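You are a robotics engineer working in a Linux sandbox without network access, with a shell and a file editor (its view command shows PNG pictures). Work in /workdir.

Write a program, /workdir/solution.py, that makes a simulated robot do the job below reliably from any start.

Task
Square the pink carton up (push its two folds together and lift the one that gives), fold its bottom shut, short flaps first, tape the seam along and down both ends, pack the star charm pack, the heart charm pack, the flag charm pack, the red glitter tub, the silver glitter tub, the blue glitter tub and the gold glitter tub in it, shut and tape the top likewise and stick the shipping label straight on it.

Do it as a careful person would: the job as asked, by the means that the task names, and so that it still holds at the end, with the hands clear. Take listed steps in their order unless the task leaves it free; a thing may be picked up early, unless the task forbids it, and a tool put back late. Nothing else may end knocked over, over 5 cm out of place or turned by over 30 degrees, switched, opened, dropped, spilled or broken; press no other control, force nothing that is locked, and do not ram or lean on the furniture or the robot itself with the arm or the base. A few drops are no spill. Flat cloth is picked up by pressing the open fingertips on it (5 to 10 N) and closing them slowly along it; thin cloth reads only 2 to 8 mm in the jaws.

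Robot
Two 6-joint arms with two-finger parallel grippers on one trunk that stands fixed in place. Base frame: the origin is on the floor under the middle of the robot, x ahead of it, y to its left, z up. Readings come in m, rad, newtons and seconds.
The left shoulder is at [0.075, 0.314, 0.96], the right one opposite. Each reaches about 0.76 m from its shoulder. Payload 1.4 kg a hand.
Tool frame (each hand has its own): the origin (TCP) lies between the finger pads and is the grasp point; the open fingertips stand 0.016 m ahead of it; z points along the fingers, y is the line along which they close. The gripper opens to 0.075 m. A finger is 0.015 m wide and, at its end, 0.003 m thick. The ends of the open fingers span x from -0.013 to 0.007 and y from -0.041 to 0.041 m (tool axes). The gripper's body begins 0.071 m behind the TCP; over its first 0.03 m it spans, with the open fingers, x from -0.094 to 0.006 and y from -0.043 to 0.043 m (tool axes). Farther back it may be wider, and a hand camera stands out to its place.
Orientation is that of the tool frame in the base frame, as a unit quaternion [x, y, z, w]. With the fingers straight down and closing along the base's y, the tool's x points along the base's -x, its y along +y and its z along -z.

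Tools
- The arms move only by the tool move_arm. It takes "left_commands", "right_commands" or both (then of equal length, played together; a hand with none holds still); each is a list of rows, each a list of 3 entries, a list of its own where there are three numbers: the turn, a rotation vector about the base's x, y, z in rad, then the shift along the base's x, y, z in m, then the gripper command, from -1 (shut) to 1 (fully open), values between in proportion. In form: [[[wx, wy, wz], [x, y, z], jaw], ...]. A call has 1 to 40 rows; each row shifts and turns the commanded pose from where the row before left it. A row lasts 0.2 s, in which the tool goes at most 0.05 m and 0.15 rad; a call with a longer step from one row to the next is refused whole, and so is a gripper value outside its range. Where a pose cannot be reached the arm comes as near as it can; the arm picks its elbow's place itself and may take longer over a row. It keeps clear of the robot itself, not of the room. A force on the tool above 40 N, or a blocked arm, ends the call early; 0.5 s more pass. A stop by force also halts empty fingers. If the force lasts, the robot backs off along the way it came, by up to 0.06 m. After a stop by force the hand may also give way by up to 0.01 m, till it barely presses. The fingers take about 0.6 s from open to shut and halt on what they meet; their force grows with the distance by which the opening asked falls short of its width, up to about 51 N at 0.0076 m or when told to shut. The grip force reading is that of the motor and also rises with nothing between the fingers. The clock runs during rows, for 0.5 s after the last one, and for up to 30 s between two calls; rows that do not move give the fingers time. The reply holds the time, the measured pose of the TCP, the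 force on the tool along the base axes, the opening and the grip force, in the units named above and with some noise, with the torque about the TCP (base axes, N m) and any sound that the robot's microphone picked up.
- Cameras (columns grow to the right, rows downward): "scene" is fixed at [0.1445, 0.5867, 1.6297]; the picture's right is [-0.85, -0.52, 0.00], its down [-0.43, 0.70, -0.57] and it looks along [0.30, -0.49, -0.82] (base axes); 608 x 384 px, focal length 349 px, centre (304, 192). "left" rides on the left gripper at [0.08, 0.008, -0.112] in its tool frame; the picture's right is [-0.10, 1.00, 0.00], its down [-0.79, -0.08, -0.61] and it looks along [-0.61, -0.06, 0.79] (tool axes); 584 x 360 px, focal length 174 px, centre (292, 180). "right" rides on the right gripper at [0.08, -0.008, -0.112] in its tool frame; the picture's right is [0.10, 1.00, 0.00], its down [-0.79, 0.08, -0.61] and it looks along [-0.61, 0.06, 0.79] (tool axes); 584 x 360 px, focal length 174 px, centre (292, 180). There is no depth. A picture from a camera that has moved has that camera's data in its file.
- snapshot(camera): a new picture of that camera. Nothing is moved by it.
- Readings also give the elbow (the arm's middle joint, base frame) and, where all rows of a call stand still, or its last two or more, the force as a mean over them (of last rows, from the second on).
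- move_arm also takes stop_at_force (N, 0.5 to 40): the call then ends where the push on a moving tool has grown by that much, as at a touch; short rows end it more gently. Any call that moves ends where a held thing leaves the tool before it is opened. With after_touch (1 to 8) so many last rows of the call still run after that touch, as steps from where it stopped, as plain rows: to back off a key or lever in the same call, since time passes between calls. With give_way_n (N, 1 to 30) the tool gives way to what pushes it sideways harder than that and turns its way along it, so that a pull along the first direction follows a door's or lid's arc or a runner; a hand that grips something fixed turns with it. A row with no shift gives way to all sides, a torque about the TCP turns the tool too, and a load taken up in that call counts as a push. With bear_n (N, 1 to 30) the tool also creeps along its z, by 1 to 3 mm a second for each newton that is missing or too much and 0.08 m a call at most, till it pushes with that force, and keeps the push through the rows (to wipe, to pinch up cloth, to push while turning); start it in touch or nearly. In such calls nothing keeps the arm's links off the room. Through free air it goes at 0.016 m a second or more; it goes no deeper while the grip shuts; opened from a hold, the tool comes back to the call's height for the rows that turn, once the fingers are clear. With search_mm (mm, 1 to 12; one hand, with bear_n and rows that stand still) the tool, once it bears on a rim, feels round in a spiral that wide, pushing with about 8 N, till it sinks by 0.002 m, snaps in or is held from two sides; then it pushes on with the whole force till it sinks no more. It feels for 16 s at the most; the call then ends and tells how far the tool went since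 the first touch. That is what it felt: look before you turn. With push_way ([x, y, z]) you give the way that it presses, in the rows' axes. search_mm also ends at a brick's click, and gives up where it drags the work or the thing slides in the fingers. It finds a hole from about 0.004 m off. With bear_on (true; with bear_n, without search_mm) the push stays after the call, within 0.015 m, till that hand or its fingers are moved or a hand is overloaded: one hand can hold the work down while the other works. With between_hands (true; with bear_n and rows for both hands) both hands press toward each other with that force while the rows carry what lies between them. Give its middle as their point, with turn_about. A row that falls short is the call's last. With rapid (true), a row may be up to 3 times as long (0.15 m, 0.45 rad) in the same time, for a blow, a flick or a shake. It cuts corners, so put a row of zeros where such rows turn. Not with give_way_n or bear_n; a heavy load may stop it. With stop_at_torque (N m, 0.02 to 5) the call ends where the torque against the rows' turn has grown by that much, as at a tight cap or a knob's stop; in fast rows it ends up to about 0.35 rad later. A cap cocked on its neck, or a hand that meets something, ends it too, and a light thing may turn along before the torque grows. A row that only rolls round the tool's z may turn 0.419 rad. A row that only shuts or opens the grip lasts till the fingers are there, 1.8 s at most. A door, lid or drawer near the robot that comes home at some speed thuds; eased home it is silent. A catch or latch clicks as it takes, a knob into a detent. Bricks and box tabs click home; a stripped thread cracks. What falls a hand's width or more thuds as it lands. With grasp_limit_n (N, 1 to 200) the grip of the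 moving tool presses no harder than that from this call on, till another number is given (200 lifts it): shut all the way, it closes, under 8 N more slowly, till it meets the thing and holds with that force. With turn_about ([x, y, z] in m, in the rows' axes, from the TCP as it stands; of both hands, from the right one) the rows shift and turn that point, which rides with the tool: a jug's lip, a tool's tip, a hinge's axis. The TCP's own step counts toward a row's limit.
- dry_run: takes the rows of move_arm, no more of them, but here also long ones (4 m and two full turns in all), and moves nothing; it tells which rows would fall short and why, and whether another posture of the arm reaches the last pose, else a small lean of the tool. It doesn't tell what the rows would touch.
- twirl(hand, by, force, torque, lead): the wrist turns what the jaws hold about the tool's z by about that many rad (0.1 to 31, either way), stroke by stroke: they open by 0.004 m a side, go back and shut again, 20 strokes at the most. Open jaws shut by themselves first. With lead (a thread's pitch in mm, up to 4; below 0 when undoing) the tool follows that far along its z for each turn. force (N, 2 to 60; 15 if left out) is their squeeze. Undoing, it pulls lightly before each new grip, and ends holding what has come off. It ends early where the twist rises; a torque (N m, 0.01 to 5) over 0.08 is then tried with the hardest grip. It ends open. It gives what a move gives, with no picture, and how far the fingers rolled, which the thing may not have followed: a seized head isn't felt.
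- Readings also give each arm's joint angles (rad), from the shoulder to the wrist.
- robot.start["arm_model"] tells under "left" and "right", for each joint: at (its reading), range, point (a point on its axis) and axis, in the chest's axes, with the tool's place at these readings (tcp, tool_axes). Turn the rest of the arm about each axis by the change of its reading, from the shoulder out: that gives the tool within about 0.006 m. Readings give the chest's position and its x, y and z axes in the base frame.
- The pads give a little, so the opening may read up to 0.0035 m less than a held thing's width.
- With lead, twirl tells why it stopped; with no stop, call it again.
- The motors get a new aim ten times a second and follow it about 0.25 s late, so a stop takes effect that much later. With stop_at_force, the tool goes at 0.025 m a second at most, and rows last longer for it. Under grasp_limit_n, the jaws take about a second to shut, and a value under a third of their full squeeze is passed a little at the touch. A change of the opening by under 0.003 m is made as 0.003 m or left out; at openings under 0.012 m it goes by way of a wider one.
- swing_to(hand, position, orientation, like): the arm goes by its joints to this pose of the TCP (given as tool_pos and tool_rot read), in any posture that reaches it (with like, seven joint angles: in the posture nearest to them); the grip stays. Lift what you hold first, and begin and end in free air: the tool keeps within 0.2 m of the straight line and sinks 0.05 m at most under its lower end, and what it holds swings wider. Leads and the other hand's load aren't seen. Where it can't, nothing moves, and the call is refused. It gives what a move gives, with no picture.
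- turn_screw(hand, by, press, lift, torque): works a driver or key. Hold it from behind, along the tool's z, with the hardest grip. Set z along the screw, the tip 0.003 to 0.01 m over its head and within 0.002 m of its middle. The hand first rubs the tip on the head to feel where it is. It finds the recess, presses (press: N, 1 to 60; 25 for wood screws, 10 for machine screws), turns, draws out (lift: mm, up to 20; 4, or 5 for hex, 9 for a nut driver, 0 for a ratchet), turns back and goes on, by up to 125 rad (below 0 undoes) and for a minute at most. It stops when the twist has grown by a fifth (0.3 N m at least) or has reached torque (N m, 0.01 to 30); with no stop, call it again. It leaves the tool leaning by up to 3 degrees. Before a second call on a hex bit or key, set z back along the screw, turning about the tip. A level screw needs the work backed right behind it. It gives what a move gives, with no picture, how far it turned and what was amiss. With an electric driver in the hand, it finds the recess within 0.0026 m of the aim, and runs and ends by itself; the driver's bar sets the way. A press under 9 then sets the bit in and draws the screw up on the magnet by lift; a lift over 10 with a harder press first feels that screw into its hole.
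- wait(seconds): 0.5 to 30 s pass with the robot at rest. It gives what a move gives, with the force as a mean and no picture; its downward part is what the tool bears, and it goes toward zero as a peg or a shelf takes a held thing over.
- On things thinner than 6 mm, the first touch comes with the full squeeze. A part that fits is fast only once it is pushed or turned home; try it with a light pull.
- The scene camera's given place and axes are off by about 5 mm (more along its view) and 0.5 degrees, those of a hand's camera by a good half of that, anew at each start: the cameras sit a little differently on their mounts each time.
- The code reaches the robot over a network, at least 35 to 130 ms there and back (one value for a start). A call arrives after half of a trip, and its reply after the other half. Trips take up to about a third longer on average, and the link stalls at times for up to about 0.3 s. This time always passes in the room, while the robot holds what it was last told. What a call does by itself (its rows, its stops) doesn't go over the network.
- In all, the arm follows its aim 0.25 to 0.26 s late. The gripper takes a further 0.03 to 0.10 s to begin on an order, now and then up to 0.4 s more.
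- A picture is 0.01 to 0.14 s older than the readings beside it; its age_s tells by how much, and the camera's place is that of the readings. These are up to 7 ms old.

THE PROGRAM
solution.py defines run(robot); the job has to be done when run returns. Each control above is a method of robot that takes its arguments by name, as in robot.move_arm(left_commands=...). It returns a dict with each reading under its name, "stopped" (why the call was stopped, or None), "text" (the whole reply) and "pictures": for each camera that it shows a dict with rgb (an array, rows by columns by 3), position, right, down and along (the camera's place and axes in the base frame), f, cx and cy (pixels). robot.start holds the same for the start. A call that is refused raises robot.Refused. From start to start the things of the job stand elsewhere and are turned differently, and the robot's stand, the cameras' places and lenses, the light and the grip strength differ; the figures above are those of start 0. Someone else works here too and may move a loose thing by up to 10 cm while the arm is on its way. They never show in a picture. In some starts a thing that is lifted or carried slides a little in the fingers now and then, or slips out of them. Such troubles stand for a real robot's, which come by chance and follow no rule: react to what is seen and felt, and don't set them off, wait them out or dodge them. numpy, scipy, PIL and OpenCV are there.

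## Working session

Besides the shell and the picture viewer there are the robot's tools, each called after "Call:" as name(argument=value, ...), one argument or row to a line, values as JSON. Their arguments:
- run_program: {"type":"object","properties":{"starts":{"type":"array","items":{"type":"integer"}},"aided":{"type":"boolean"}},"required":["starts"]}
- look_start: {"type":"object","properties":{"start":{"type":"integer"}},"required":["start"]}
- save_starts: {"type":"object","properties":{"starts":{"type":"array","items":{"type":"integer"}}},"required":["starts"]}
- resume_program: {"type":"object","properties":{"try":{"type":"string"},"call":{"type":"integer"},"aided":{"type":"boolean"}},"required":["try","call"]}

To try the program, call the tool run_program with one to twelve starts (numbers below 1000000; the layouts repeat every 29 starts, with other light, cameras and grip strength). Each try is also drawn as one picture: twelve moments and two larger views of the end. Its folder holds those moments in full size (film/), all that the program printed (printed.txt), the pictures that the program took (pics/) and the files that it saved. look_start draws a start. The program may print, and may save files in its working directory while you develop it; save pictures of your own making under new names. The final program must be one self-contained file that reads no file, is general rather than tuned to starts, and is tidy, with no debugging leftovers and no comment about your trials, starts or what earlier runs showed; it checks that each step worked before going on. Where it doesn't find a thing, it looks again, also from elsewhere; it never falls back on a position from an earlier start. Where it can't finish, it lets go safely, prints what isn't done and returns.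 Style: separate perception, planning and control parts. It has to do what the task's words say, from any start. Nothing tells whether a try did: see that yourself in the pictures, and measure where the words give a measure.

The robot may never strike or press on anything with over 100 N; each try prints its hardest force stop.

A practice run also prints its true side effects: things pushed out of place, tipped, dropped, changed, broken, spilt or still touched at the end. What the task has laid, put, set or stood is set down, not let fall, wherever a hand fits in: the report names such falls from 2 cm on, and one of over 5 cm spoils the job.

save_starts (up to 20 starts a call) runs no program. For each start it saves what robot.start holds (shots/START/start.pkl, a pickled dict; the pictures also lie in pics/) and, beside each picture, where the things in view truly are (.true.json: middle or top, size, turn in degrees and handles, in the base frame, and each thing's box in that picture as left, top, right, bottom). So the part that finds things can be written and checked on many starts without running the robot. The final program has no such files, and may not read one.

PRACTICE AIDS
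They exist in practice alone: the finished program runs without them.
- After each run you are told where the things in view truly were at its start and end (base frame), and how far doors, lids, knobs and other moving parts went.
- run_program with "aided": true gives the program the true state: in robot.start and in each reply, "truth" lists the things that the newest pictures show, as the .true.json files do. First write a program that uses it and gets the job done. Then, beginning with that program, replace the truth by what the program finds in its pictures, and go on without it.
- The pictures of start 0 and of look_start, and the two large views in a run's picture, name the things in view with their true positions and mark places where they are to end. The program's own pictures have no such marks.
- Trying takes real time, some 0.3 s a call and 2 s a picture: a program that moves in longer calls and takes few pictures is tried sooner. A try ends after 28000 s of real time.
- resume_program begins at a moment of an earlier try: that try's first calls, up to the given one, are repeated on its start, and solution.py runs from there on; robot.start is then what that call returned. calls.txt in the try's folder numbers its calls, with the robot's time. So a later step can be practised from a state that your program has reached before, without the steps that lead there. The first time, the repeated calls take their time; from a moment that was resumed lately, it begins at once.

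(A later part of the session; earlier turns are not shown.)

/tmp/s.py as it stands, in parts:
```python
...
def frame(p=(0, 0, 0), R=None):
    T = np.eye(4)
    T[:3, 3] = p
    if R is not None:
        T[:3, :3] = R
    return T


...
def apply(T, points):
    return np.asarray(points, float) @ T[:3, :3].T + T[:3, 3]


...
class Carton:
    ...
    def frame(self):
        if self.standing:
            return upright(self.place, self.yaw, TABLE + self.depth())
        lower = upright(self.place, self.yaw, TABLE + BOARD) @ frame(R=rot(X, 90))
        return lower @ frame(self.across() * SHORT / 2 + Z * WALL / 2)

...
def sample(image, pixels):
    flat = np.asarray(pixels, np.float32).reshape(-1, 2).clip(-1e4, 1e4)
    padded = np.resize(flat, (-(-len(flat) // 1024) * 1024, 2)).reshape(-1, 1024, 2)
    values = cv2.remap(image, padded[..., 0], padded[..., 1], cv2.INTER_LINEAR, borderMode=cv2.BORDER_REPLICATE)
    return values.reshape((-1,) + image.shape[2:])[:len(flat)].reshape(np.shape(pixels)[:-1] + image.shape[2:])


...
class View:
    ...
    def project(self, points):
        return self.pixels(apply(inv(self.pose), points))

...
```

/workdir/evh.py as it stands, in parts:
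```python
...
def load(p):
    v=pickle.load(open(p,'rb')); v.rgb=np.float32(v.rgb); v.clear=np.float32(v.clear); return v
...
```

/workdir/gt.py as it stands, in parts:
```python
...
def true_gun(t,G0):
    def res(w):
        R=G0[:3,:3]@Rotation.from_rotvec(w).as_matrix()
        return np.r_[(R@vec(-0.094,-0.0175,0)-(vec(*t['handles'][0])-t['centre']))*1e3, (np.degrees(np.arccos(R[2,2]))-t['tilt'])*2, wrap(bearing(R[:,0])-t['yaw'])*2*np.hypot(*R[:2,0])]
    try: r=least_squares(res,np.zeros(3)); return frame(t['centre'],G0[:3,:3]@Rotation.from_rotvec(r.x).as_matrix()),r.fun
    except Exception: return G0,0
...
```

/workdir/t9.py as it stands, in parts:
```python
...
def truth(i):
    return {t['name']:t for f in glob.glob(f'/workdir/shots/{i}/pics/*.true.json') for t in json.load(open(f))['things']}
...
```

```bash
cd /workdir; cat prog/l_tape.py prog/m_pack.py prog/n_label.py; cat dev.py
```

```text
from k_turn import *

# ---------------------------------------------------------------------------------------------------------------------
# Control: taping
# ---------------------------------------------------------------------------------------------------------------------


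class Taper(Worker):
    """Tapes the seam of the end that is up: the right hand rolls the gun, the left one holds the carton.

    The tape is heard to rip as it unrolls, and to snap where a strip ends. `whole` is set once one is laid in a piece.
    """

    FORCE, FIRM, EASED = 5.5, 7.5, 4.8

    def __init__(self, rig, eyes, gunner, folder, turner):
        super().__init__(rig, eyes)
        self.gunner, self.folder, self.turner = gunner, folder, turner
        self.seam, self.stops, self.whole = None, 0, False

    def tool(self, station, out=0.0):
        return self.seam.gun(station, out) @ self.gunner.held

    def gun(self):
        return self.rig.pose("right") @ inv(self.gunner.held)

    def go_on(self, motion):
        """Repeats a motion that is stopped, a few times in all, as the tape ties the gun to the carton till it is cut."""
        while True:
            try:
                return motion()
            except Trouble:
                self.stops += 1
                if self.stops > 3 or not self.gunner.holds():
                    raise

    def glide(self, station, out):
        self.go_on(lambda: self.rig.track({"right": self.tool(station, out)}, speed=0.05))

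    def press(self, station, force):
        self.go_on(lambda: self.rig.move({"right": (self.tool(station), -force * self.seam.normal(station))}, speed=0.05))

    def roll(self, stations, force=FORCE, gain=0.0):
        """Leads the roller through stations with an even force. It can be steered only where it rolls along the top."""
        for station in stations:
            self.press(station, force)
            self.seam.feel(station, self.gun())
            self.rig.hands["right"].aim = self.tool(station)
            self.rig.correct("right", gain=gain)

    def prepare(self):
        """Takes the gun to the far end of the carton, and shuts the flaps."""
        scene, gunner = self.scene, self.gunner
        if not Seam(scene.carton).within_reach():
            self.turner.swivel(SLANT - 2)
        self.go({"left": vantage("left", scene.carton, scene.solids())})
        gunner.take_for_taping(scene.working_room())
        self.go({"right": Seam(scene.carton).gun(Seam.READY) @ gunner.held})
        gunner.gauge()
        self.eyes.carton(scene.carton, ["left"], lean=2)
        self.folder.hold_shut()
        self.seam, self.stops = Seam(scene.carton), 0

    def start(self):
        """Presses the tape's end on the far wall and rolls up it, harder each time till the tape has taken."""
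        rig = self.rig
        rig.track({"right": [self.tool(Seam.READY), self.tool(Seam.START, 0.015)]}, speed=0.1)
        rig.move({"left": -14 * Z})
        for force in (self.FORCE, 7, 8.5):
            self.glide(Seam.START, 0.006)
            self.roll([Seam.START] * 2, force)
            self.roll(Seam.RISE[:1], force)
            rig.heard = ""
            self.roll(Seam.RISE[1:], force)
            if "rip" in rig.heard and "snap" not in rig.heard:
                return
            self.glide(Seam.RISE[-1], 0.012)
        raise Trouble("the tape doesn't take")

    def steady(self):
        """Takes the left fingers off the flaps, which the tape now holds, and bears down beside the tape's way."""
        rig, carton = self.rig, self.scene.carton
        rig.relax("left")
        first, *rest = crossing(carton)
        rig.move({"left": [first, SHUT, *rest]}, speed=0.12)
        rig.correct("left")
        rig.move({"left": [steadying(carton, 0.002), (steadying(carton), -18 * Z)]}, speed=0.05)
        rig.correct("left", gain=0.5)

    def round_edge(self):
        """Draws the roller clear of the near edge, off which the soft wrist would snap, and presses it on just below."""
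        def below(margin):
            return self.seam.miss(Seam.UNDER, self.gun())[2] < margin

        self.press(Seam.BRINK, 0.25 * self.FORCE)
        for out in (0.01, 0.016, 0.022):
            self.glide(Seam.BEYOND, out)
            self.glide(Seam.UNDER, out)
            if below(0.007):
                self.glide(Seam.UNDER, 0.004)
                self.roll([Seam.UNDER], self.EASED)
                if below(0.009):
                    return
            self.rig.relax("right")
        raise Trouble("the roller doesn't get round the edge")

    def lay_strip(self):
        self.prepare()
        rig = self.rig
        self.start()
        self.roll(Seam.CREST, (self.FORCE + self.FIRM) / 2)
        self.roll(Seam.ONSET, self.FIRM, gain=0.5)
        self.go_on(self.steady)
        self.roll(Seam.RUN[:-1], self.FIRM, gain=0.5)
        self.roll(Seam.RUN[-1:], gain=0.5)
        self.round_edge()
        self.roll(Seam.FALL[:1], self.EASED)
        torn, rig.heard = "snap" in rig.heard, ""
        for last in Seam.FALL[1:] + Seam.CUT:
            self.roll([last], self.EASED)
            if "snap" in rig.heard:
                break
        rig.relax()
        rig.move({"right": self.tool(last, 0.02)}, speed=0.06)
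        above = shifted(self.tool(last, 0.03), 0.09 * Z)
        rig.move({"left": steadying(self.scene.carton, 0.05), "right": [above, shifted(above, vec(0, -0.13, 0.02))]}, speed=0.15)
        expect("snap" in rig.heard, "the tape was not cut")
        expect(not torn, "the tape tore on the way")
        self.whole = True

    def tape(self):
        if not self.whole:
            self.lay_strip()
            self.gunner.put(self.gunner.berth)
        self.rig.travel({"right": past_far_end(self.scene.carton, self.scene.solids())}, self.scene.solids())
        far = self.eyes.view("right")
        carton = self.eyes.carton(self.scene.carton, lean=2)
        self.whole = False
        expect(min(tape_cover([far, *self.eyes.latest], carton)) > 0.7, "the tape doesn't lie along the seam and down both walls")
from l_tape import *

# ---------------------------------------------------------------------------------------------------------------------
# Control: packing
# ---------------------------------------------------------------------------------------------------------------------


class Packer(Worker):
    """Packs the goods with the right hand, to which the left one brings those that it can't take where they stand."""

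    def __init__(self, rig, eyes, porter):
        super().__init__(rig, eyes)
        self.porter = porter

    def flare(self):
        """Bends both short flaps outward at once, which makes room for the hand."""
        rig, carton = self.rig, self.scene.carton
        starts = dict(zip(HANDS, (carton.angle("near"), carton.angle("far"))))
        ready = {hand: flaring(carton, hand, starts[hand], 0.014)[0] for hand in HANDS}
        self.go({hand: shifted(T, 0.045 * Z) for hand, T in ready.items()}, SHUT)
        self.eyes.check_unmoved(*HANDS)
        rig.track(ready, speed=0.1)
        for angle in (-8, -25, -42, -54, -60):
            rig.track({hand: flaring(carton, hand, min(angle, starts[hand])) for hand in HANDS}, speed=0.08)
        rig.relax()
        back = {hand: flaring(carton, hand, -25, 0.008)[0] for hand in HANDS}
        rig.move({hand: [flaring(carton, hand, -42, 0.002)[0], T, shifted(T, 0.05 * Z)] for hand, T in back.items()}, speed=0.1)
        carton = self.eyes.carton(carton.folded(near=-27, far=-27), loose=SIDES)
        expect(max(carton.angle("near"), carton.angle("far")) < -17, "a short flap sprang back")

    def grasp(self, thing):
        return stowing_grasp(thing, self.scene.solids("table", thing.kind))

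    def bring(self, kind, first):
        """Has a thing set down where the right hand can take it; for the first in turn that place is cleared if need be."""
        def handy(thing):
            return self.grasp(thing)[1]

        scene = self.scene
        if handy(scene.goods[kind]) < 0.3:
            self.porter.shift(kind, scene.handover(), [scene.carton.solid()], handy)
        if first and handy(scene.goods[kind]) < 0.08:
            self.porter.hand_over(kind, [scene.carton.solid()], handy)
        return handy(scene.goods[kind]) > 0.08

    def pack(self, count):
        """Packs the goods in their order till so many are in; one that can't be got at yet waits for the next."""
        scene = self.scene
        if scene.missing():
            self.eyes.goods(scene.missing())
        while len(scene.packed) < count:
            waiting = [kind for kind in GOODS if kind in scene.goods]
            kind = next((kind for kind in waiting if self.bring(kind, kind == waiting[0])), None)
            self.stow(kind or max(waiting, key=lambda kind: self.grasp(scene.goods[kind])[1]))

    def stow(self, kind):
        rig, scene = self.rig, self.scene
        self.go({"left": REST["left"]})
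        self.porter.take("right", kind, self.grasp)
        self.go({"right": Stowage.way(scene.carton, kind)[0]})
        scene.carton = self.eyes.glance("right") or self.eyes.carton(scene.carton, ["left"], lean=2)
        *way, down = Stowage.way(scene.carton, kind)
        for T in way:
            rig.track({"right": T}, speed=0.12)
        rig.move({"right": down}, speed=0.05, hold=1)
        self.porter.unload()
        scene.packed += (kind,)
        rig.move({"right": jaw_for(rig.opening("right") + 0.01)}, hold=2)
        rig.move({"right": way[::-1]}, speed=0.12)
from m_pack import *

# ---------------------------------------------------------------------------------------------------------------------
# Control: the label
# ---------------------------------------------------------------------------------------------------------------------


class Labeller(Worker):
    """Peels the label off its feeder with the left hand and sticks it on the top, along the seam.

    `sticker` is set while the label is in the fingers.
    """

    sticker, laid = None, False

    def take_stock(self):
        """The hands that hold the label."""
        return [] if self.sticker is None else ["left"]

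    def peel(self):
        rig = self.rig
        self.go({"right": vantage("right", self.scene.carton, self.scene.solids())})
        self.eyes.label()
        sticker = Sticker(self.scene)
        expect(sticker.merit > BRUSHING, "the label can't be reached")
        T = sticker.feeder @ sticker.pinch(sticker.dip)
        self.go({"left": backed(T, 0.04)}, jaw_for(0.03))
        rig.track({"left": backed(T, 0.018)}, speed=0.08)
        rig.track({"left": T}, speed=0.04)
        rig.move({"left": T})
        rig.move({"left": SHUT}, hold=3)
        rig.move({"left": sticker.peeling()}, speed=0.04)
        expect(not self.eyes.label_on_feeder(), "the label has stayed on its feeder")
        self.sticker = sticker

    def stick(self):
        if self.laid:
            return
        if self.sticker is None:
            self.peel()
        rig, scene, sticker = self.rig, self.scene, self.sticker
        rig.hands["left"].carry([(0, 0, 0.055, 0.045)])
        self.go({"left": sticker.laying(scene.carton)[0]})
        rig.hands["left"].carry()
        carton = self.eyes.carton(scene.carton, ["right"], lean=2)
        self.go({"right": Sticker.pinning(carton, 0.09)}, SHUT)
        for T in sticker.laying(carton):
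            rig.track({"left": T}, speed=0.05)
        rig.track({"right": Sticker.pinning(carton, 0.015)}, speed=0.1)
        rig.move({"right": [Sticker.pinning(carton), -7 * Z]}, speed=0.04, hold=1)
        self.sticker, self.laid = None, True
        rig.move({"left": (shifted(T, 0.004 * Z), jaw_for(0.014))}, hold=2)
        rig.move({"left": backed(shifted(T, 0.004 * Z), 0.035)}, speed=0.03)
        rig.relax()
        rig.move({"left": shifted(backed(T, 0.05), 0.05 * Z), "right": Sticker.pinning(carton, 0.06)}, speed=0.1)

    def smooth(self):
        """Strokes the label down, first near its middle and then near its sides."""
        rig, carton = self.rig, self.scene.carton
        self.go({"left": Sticker.stroking(carton, 0.03, 0.04), "right": Sticker.anchoring(carton, 0.04)}, SHUT)
        rig.track({"right": Sticker.anchoring(carton, 0.01)}, speed=0.1)
        rig.move({"right": [Sticker.anchoring(carton), -16 * Z]}, speed=0.04)
        rig.correct("right", gain=0.5)
        for opening in (0.014, 0.042):
            rig.track({"left": (Sticker.stroking(carton, 0.04, 0.015), jaw_for(opening))}, speed=0.12)
            rig.move({"left": [(Sticker.stroking(carton, along), -4.5 * Z) for along in (0.04, -0.046)] +
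                              [Sticker.stroking(carton, -0.046, 0.025)]}, speed=0.05)
        rig.relax()
        rig.move({"left": Sticker.stroking(carton, -0.046, 0.05), "right": Sticker.anchoring(carton, 0.05)}, speed=0.1)
        carton = self.eyes.carton(carton, lean=2)
        label = self.eyes.label_on(carton)
        expect(label is not None and abs(wrap(label.yaw - carton.yaw, 180)) < 8, "the label is not seen to lie straight on the carton")
"""development harness: logging, checkpoints, resume"""
import sys,os,glob,pickle,time,traceback,json
sys.path.insert(0,'/workdir/prog')
from z_job import *
import z_job,h_eyes,d_finders
np.set_printoptions(precision=3,suppress=True,linewidth=220)
I=lambda v,k=1:'('+','.join(str(int(round(x*k))) for x in v)+')'
def startno(): return int(os.getcwd().split('start')[-1].split('_')[0])
class Proxy:
    def __init__(s,robot): s.r=robot; s.start=robot.start; s.Refused=robot.Refused; s.n=0; s.truth={}; s.fresh={}; s.note(robot.start); s.after=None
    def note(s,reply):
        for t in reply.get('truth') or []: s.truth[t['name']]=t; s.fresh[t['name']]=t
    def __getattr__(s,name):
        def call(**k):
            s.n+=1; reply=getattr(s.r,name)(**k)
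            if name=='snapshot': s.note(reply)
            else:
                s.fresh={}
                ex={k:v for k,v in reply.items() if v and ('reach' in k or not k.startswith(('left','right','chest','time','text','truth','pictures','stops so far')))}
                if ex: print('      !',str(ex)[:170])
            return reply
        return call
def told(T):
    o=[]
    for k,t in T.items():
        if k=='pink carton': o.append(f"C{I(t['centre'],1e3)} y{t['yaw']:.0f} t{t['tilt']}")
        elif k=='shipping label' and not(t['tilt']==0 and t['centre'][2]==0.815): o.append(f"L{I(t['centre'],1e3)} y{t['yaw']:.0f} t{t['tilt']}")
        elif 'carton' in k and abs(t.get('now',0))>2.5: o.append(''.join(w[0] for w in k.split()[2:])+f"={t['now']:.0f}")
    return ' '.join(sorted(o))
def carton_error(c,T):
    f=T.get('pink carton')
    if not f: return ''
    ws=[w.mean(0) for w in c.parts()[:2]]; e=min((w-f['centre'] for w in ws),key=np.linalg.norm)
    return f"err{I(e,1e3)} {wrap(c.yaw-f['yaw'],180):.1f}"
def show(c): return f"{I(c.place,1e3)} y{c.yaw:.0f} l{c.lean:.0f} f{I(c.flaps)}"
class Dev:
    def __init__(s,robot,verbose=(),peek=(),limit=1e9):
        s.limit=limit
        s.robot=Proxy(robot); s.verbose,s.peek=verbose,peek; s.step=''; s.done=[]; s.k=0; s.saved=[]
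        state=None
        if robot.start['time']>0.5:
            for f in sorted(glob.glob(f'/workdir/runs/*_start{startno()}*/ck_*.pkl')):
                t=float(f.split('_')[-1][:-4])
                if abs(t-robot.start['time'])<0.4:
                    c=pickle.load(open(f,'rb'))
                    if all(gap(c['read'][h],read_pose(robot.start,h))[0]<0.002 for h in HANDS): state=c
            if not state: raise SystemExit('no checkpoint')
            s.robot.start=dict(robot.start,pictures=state['pictures']); s.robot.n=state['n']; s.done=state['done']; s.robot.truth=state['truth']
        s.pictures={h:{k:v for k,v in p.items() if k!='rgb'} for h,p in s.robot.start['pictures'].items()}
        s.job=job=Job(s.robot)
        if state:
            job.rig.hands=state['hands']
            for h in HANDS: ARMS[h].base=job.rig.hands[h].arm.base; job.rig.hands[h].arm=ARMS[h]
            pass; job.eyes.optics=state['optics']; job.eyes.scene=state['scene']
            for name,d in state['own'].items(): (job if name=='job' else getattr(job,name)).__dict__.update(d)
        s.hook()
    def log(s,tag):
        rig=s.job.rig; t=f"[{rig.now['time']:.0f}] {tag}"
        for h in s.moved:
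            t+=f" {h[0]}{I(rig.pose(h)[:3,3],1e3)} e{I(rig.lag(h),1e3)} F{I(rig.now[h+'_contact_force'])} w{rig.opening(h)*1e3:.0f}"
        g=s.robot.fresh.get('blue tape gun'); H=s.job.gunner.held
        if g and H is not None:
            G=rig.pose('right')@inv(H); t+=f" G{I(G[:3,3]-g['centre'],1e3)} R{I(apply(inv(s.job.eyes.scene.carton.frame())@G,Gun.ROLLER),1e3)}"
            import gt; Gt=gt.true_gun(g,G)[0]; t+=f" dG{I(gt.delta(G,Gt)[1])} Rt{I(apply(inv(s.job.eyes.scene.carton.frame())@Gt,Gun.ROLLER),1e3)}"
        print(t,'|',told(s.robot.fresh),flush=True)
    def hook(s):
        rig,eyes=s.job.rig,s.job.eyes; move,view=rig.move,eyes.view
        def init(e,why):
            Exception.__init__(e,why); print(f'\n## TROUBLE call {s.robot.n} t={rig.now["time"]:.0f} {s.step}:',why[:120],[f'{f.name}:{f.lineno}' for f in traceback.extract_stack() if '/prog/' in f.filename][1:6],flush=True)
        Trouble.__init__=init
        def match(names): return any(n in s.step for n in names)
        def moved(legs,**k):
            fr=sys._getframe(1); name=fr.f_code.co_name
            if name=='track': fr=fr.f_back
            while fr.f_code.co_name in ('<lambda>','go_on','press','glide','roll'): fr=fr.f_back
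            tag=f'{fr.f_code.co_name}:{fr.f_lineno}'; s.moved=list(legs)
            try: move(legs,**k)
            finally:
                if name!='travel' and match(s.peek):
                    for c in ('scene','left','right')[:3 if 'label on' in s.step else 1]: s.robot.snapshot(camera=c)
                if name!='travel' and match(s.verbose): s.log(tag)
        rig.move=moved
        def viewed(camera,*a):
            v=view(camera,*a); s.k+=1
            if s.step!='find the things' or os.path.exists('/workdir/KEEP_SURVEY'):
                w=copy.copy(v); w.rgb=np.uint8(v.rgb.clip(0,255)); w.clear=np.uint8(v.clear); w.truth=dict(s.robot.fresh); w.step=s.step; w.index=s.k; v.index=s.k
                pickle.dump(w,open(f'v{s.k:03d}.pkl','wb'))
            return v
        eyes.view=viewed
        ids=lambda V:[getattr(v,'index',0) for v in V]
        def fc(views,guess,*a):
            c,fit=d_finders.fit_carton(views,guess,*a); pickle.dump((guess,a,c),open(f'fit{ids(views)[0]:03d}.pkl','wb'))
            print(f"   carton {ids(views)} {show(c)} a{fit.agreement:.2f} n{fit.count} {carton_error(c,s.robot.fresh)} | {told(s.robot.fresh)}"); return c,fit
        def ft(views,kind,*a,**k):
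            th,sc=d_finders.find_thing(views,kind,*a,**k); t=s.robot.fresh.get(kind.name)
            print(f"   {kind.name} {ids(views)[:3]} {I(th.place,1e3)} s{sc:.2f}",t and f"err{I(th.place-t['centre'][:2],1e3)} {wrap(th.yaw-t['yaw'],90) if kind.symmetry else 0:.0f} z{t['centre'][2]} t{t.get('tilt')}"); return th,sc
        def fg(view,guess):
            G=d_finders.gun_near(view,guess); t=s.robot.fresh.get('blue tape gun')
            print(f"   gun {ids([view])}",G is not None and f"{I(G[:3,3],1e3)} y{bearing(G[:,0]):.0f} d{I((inv(guess)@G)[:3,3],1e3)}",t and G is not None and f"err{I(G[:3,3]-t['centre'],1e3)} {wrap(bearing(G[:,0])-t['yaw']):.1f}"); return G
        def fh(view,guess):
            import gt
            G=d_finders.gun_in_hand(view,guess); t=s.robot.fresh.get('blue tape gun')
            print(f"   in hand {ids([view])}",G is not None and f"d{I((inv(guess)@G)[:3,3],1e3)}{I(np.degrees(rotvec((inv(guess)@G)[:3,:3])))}",t and G is not None and f"roller err{I(G[:3,:3].T@(apply(G,Gun.ROLLER)-apply(gt.true_gun(t,G)[0],Gun.ROLLER)),1e3)}"); return G
        def fa(views,c,side,e):
            a=d_finders.flap_angle(views,c,side,e); print(f'     {side}={a:.0f}',end=''); return a
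        def tc(views,c):
            r=d_finders.tape_cover(views,c); print('   tape cover',ids(views),np.round(r,2)); return r[:2]
        sys.modules['l_tape'].tape_cover=tc
        for m in list(sys.modules.values()):
            if getattr(m,'__file__',None) and '/prog/' in m.__file__ and os.path.basename(m.__file__)>='h':
                m.fit_carton,m.find_thing,m.gun_near,m.gun_in_hand,m.flap_angle=fc,ft,fg,fh,fa
    def checkpoint(s):
        job=s.job; job.rig.now=s.robot.wait(seconds=0.5); t=job.rig.now['time']
        plain=lambda o:{k:v for k,v in o.__dict__.items() if not isinstance(v,(Rig,Eyes,Worker)) and not callable(v) and k!='troubles'}
        own={k:plain(v) for k,v in job.__dict__.items() if isinstance(v,Worker)}; own['job']=plain(job)
        pickle.dump(dict(n=s.robot.n,done=s.done,hands=job.rig.hands,optics=job.eyes.optics,scene=job.eyes.scene,own=own,pictures=s.pictures,truth=s.robot.truth,
                         read={h:read_pose(job.rig.now,h) for h in HANDS}),open(f'ck_{len(s.done):02d}_{t:.2f}.pkl','wb'))
        print(f'\n== {len(s.done)} {s.step}: t={t:.1f} call {s.robot.n}',flush=True)
    def run(s,last=None,steps=None):
        try:
            for words,step in steps or s.job.steps():
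                if words in s.done: continue
                s.step=words
                if s.job.rig.now['time']>s.limit: print('## OUT OF TIME'); break
                s.job.persist(step) if hasattr(s.job,'persist') else step()
                s.done.append(words); s.checkpoint()
                if last and last in words: break
        except Trouble as e: print('TROUBLE',s.step,':',e,'@',[f'{f.name}:{f.lineno}' for f in traceback.extract_tb(e.__traceback__)][1:5]); s.robot.snapshot(camera='scene'); print(told(s.robot.fresh))
        except Exception: traceback.print_exc(file=sys.stdout)
        if not last and not steps:
            s.step='withdraw'
            try: s.job.withdraw(len(s.done)<len(s.job.steps()))
            except Exception: traceback.print_exc(file=sys.stdout)
        print(' '*2600+'.')
```

```bash
cd /workdir; cat vw.py | head -40; cat gt.py; cat ed.py; python3 vw.py 2 061_start5:68 061_start5:69 061_start18:136 061_start18:137
```

```text
"""python3 vw.py cols RUN_startS:k[:x,y,w,h,zoom] ..: saved views, whole"""
import sys,pickle; sys.path.insert(0,'/workdir/prog')
from z_job import *
cols=int(sys.argv[1]); ims=[]
for a in sys.argv[2:]:
    r,k,*c=a.split(':'); v=pickle.load(open(f'/workdir/runs/{r}/v{int(k):03d}.pkl','rb')); im=v.rgb
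    if c: x,y,w,h=map(int,c[0].split(',')); im=im[y:y+h,x:x+w]
    im=cv2.resize(im,(608,384),interpolation=cv2.INTER_CUBIC)
    if v.camera!='scene': im=im[::-1,::-1].copy()
    cv2.putText(im,a[4:],(4,16),0,0.5,(0,255,0),1); ims.append(im)
while len(ims)%cols: ims.append(ims[0]*0)
cv2.imwrite('/workdir/v/a.png',np.vstack([np.hstack(ims[i:i+cols]) for i in range(0,len(ims),cols)])[...,::-1])
import sys,pickle; sys.path.insert(0,'/workdir/prog')
from z_job import *
from scipy.optimize import least_squares
np.set_printoptions(precision=3,suppress=True,linewidth=200)
def true_gun(t,G0):
    def res(w):
        R=G0[:3,:3]@Rotation.from_rotvec(w).as_matrix()
        return np.r_[(R@vec(-0.094,-0.0175,0)-(vec(*t['handles'][0])-t['centre']))*1e3, (np.degrees(np.arccos(R[2,2]))-t['tilt'])*2, wrap(bearing(R[:,0])-t['yaw'])*2*np.hypot(*R[:2,0])]
    try: r=least_squares(res,np.zeros(3)); return frame(t['centre'],G0[:3,:3]@Rotation.from_rotvec(r.x).as_matrix()),r.fun
    except Exception: return G0,0
def delta(A,B):
    D=inv(A)@B; return np.round(D[:3,3]*1e3,1),np.round(np.degrees(rotvec(D[:3,:3])),1)
class Refused(Exception): pass
import __main__; __main__.Refused=Refused
def sub(f,*pairs):
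    f='/workdir/prog/'+f if '/' not in f else f
    s=open(f).read()
    for a,b in pairs:
        assert a in s,(f,a[:70]); s=s.replace(a,b)
    open(f,'w').write(s)
def between(f,a,b,new):
    f='/workdir/prog/'+f if '/' not in f else f
    s=open(f).read(); i=s.index(a); j=s.index(b,i+1) if b else len(s)
    open(f,'w').write(s[:i]+new+s[j:])
```

View /workdir/v/a.png

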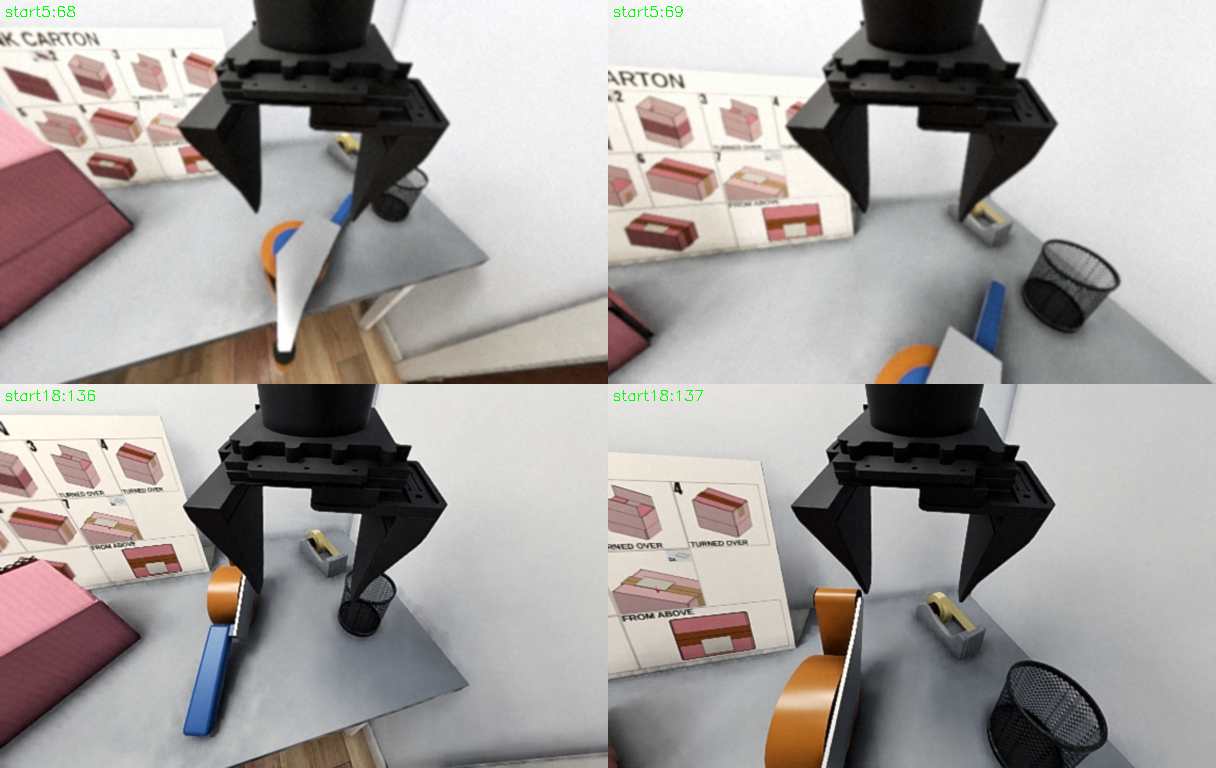

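```bash
cd /workdir; cat > t60.py <<'E'
from gt import *
ims=[]
for r,k,G0 in (('061_start5',68,frame((0.432,-0.593,0.767),rot(Z,133)@rot(X,180))),('061_start5',69,frame((0.432,-0.593,0.767),rot(Z,133)@rot(X,180))),('061_start18',136,frame((0.471,-0.459,0.789),rot(Z,-16)@rot(Y,-21.5)@rot(X,-90))),('061_start18',137,frame((0.471,-0.459,0.789),rot(Z,-16)@rot(Y,-21.5)@rot(X,-90)))):
    v=pickle.load(open(f'runs/{r}/v{k:03d}.pkl','rb')); t=v.truth.get('blue tape gun'); print(t)
    G=true_gun(t,G0)[0] if t else G0
    print(G)
    if k<100:
        xs=np.arange(-0.18,0.18,0.0006); ys=np.arange(-0.09,0.09,0.0006)
        P=np.dstack([*np.meshgrid(xs,ys),np.full((len(ys),len(xs)),-0.029)])
        im=np.uint8(sample(np.float32(v.rgb),v.project(apply(G,P)))).copy()
        for x in np.arange(-0.16,0.18,0.02): cv2.line(im,(int((x+0.18)/0.0006),0),(int((x+0.18)/0.0006),300),(0,255,0) if abs(x)>1e-6 else (255,0,0),1)
        for y in np.arange(-0.08,0.09,0.02): cv2.line(im,(0,int((y+0.09)/0.0006)),(600,int((y+0.09)/0.0006)),(0,255,0) if abs(y)>1e-6 else (255,0,0),1)
        ims.append(cv2.resize(im,(1200,600)))
cv2.imwrite('v/a.png',np.vstack(ims)[...,::-1])
E
python3 t60.py; grep -n -i "gun\|drop\|slip\|fell" runs/061_start5/report.txt 2>/dev/null | head; ls runs/061_start5 | grep -v "^v\|^ck\|^fit"
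```

```text
{'name': 'blue tape gun', 'centre': [0.432, -0.593, 0.767], 'size': [0.307, 0.125, 0.058], 'yaw': 133.0, 'tilt': 176, 'foot_top_z': [0.727, 0.808], 'handles': [[0.482, -0.673, 0.761]]}
[[-0.678  0.733 -0.058  0.432]
 [ 0.732  0.68   0.038 -0.593]
 [ 0.068 -0.017 -0.998  0.767]
 [ 0.     0.     0.     1.   ]]
{'name': 'blue tape gun', 'centre': [0.432, -0.593, 0.767], 'size': [0.307, 0.125, 0.058], 'yaw': 133.0, 'tilt': 176, 'foot_top_z': [0.727, 0.808], 'handles': [[0.482, -0.673, 0.761]]}
[[-0.678  0.733 -0.058  0.432]
 [ 0.732  0.68   0.038 -0.593]
 [ 0.068 -0.017 -0.998  0.767]
 [ 0.     0.     0.     1.   ]]
{'name': 'blue tape gun', 'centre': [0.471, -0.459, 0.789], 'size': [0.307, 0.125, 0.058], 'yaw': -16.0, 'tilt': 90, 'foot_top_z': [0.676, 0.903], 'handles': [[0.381, -0.433, 0.772]]}
[[ 0.898  0.342  0.277  0.471]
 [-0.258 -0.098  0.961 -0.459]
 [ 0.356 -0.935 -0.     0.789]
 [ 0.     0.     0.     1.   ]]
{'name': 'blue tape gun', 'centre': [0.471, -0.459, 0.789], 'size': [0.307, 0.125, 0.058], 'yaw': -16.0, 'tilt': 90, 'foot_top_z': [0.676, 0.903], 'handles': [[0.381, -0.433, 0.772]]}
[[ 0.898  0.342  0.277  0.471]
 [-0.258 -0.098  0.961 -0.459]
 [ 0.356 -0.935 -0.     0.789]
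 [ 0.     0.     0.     1.   ]]
calls.txt
film
film.png
pics
printed.txt
solution.py
```

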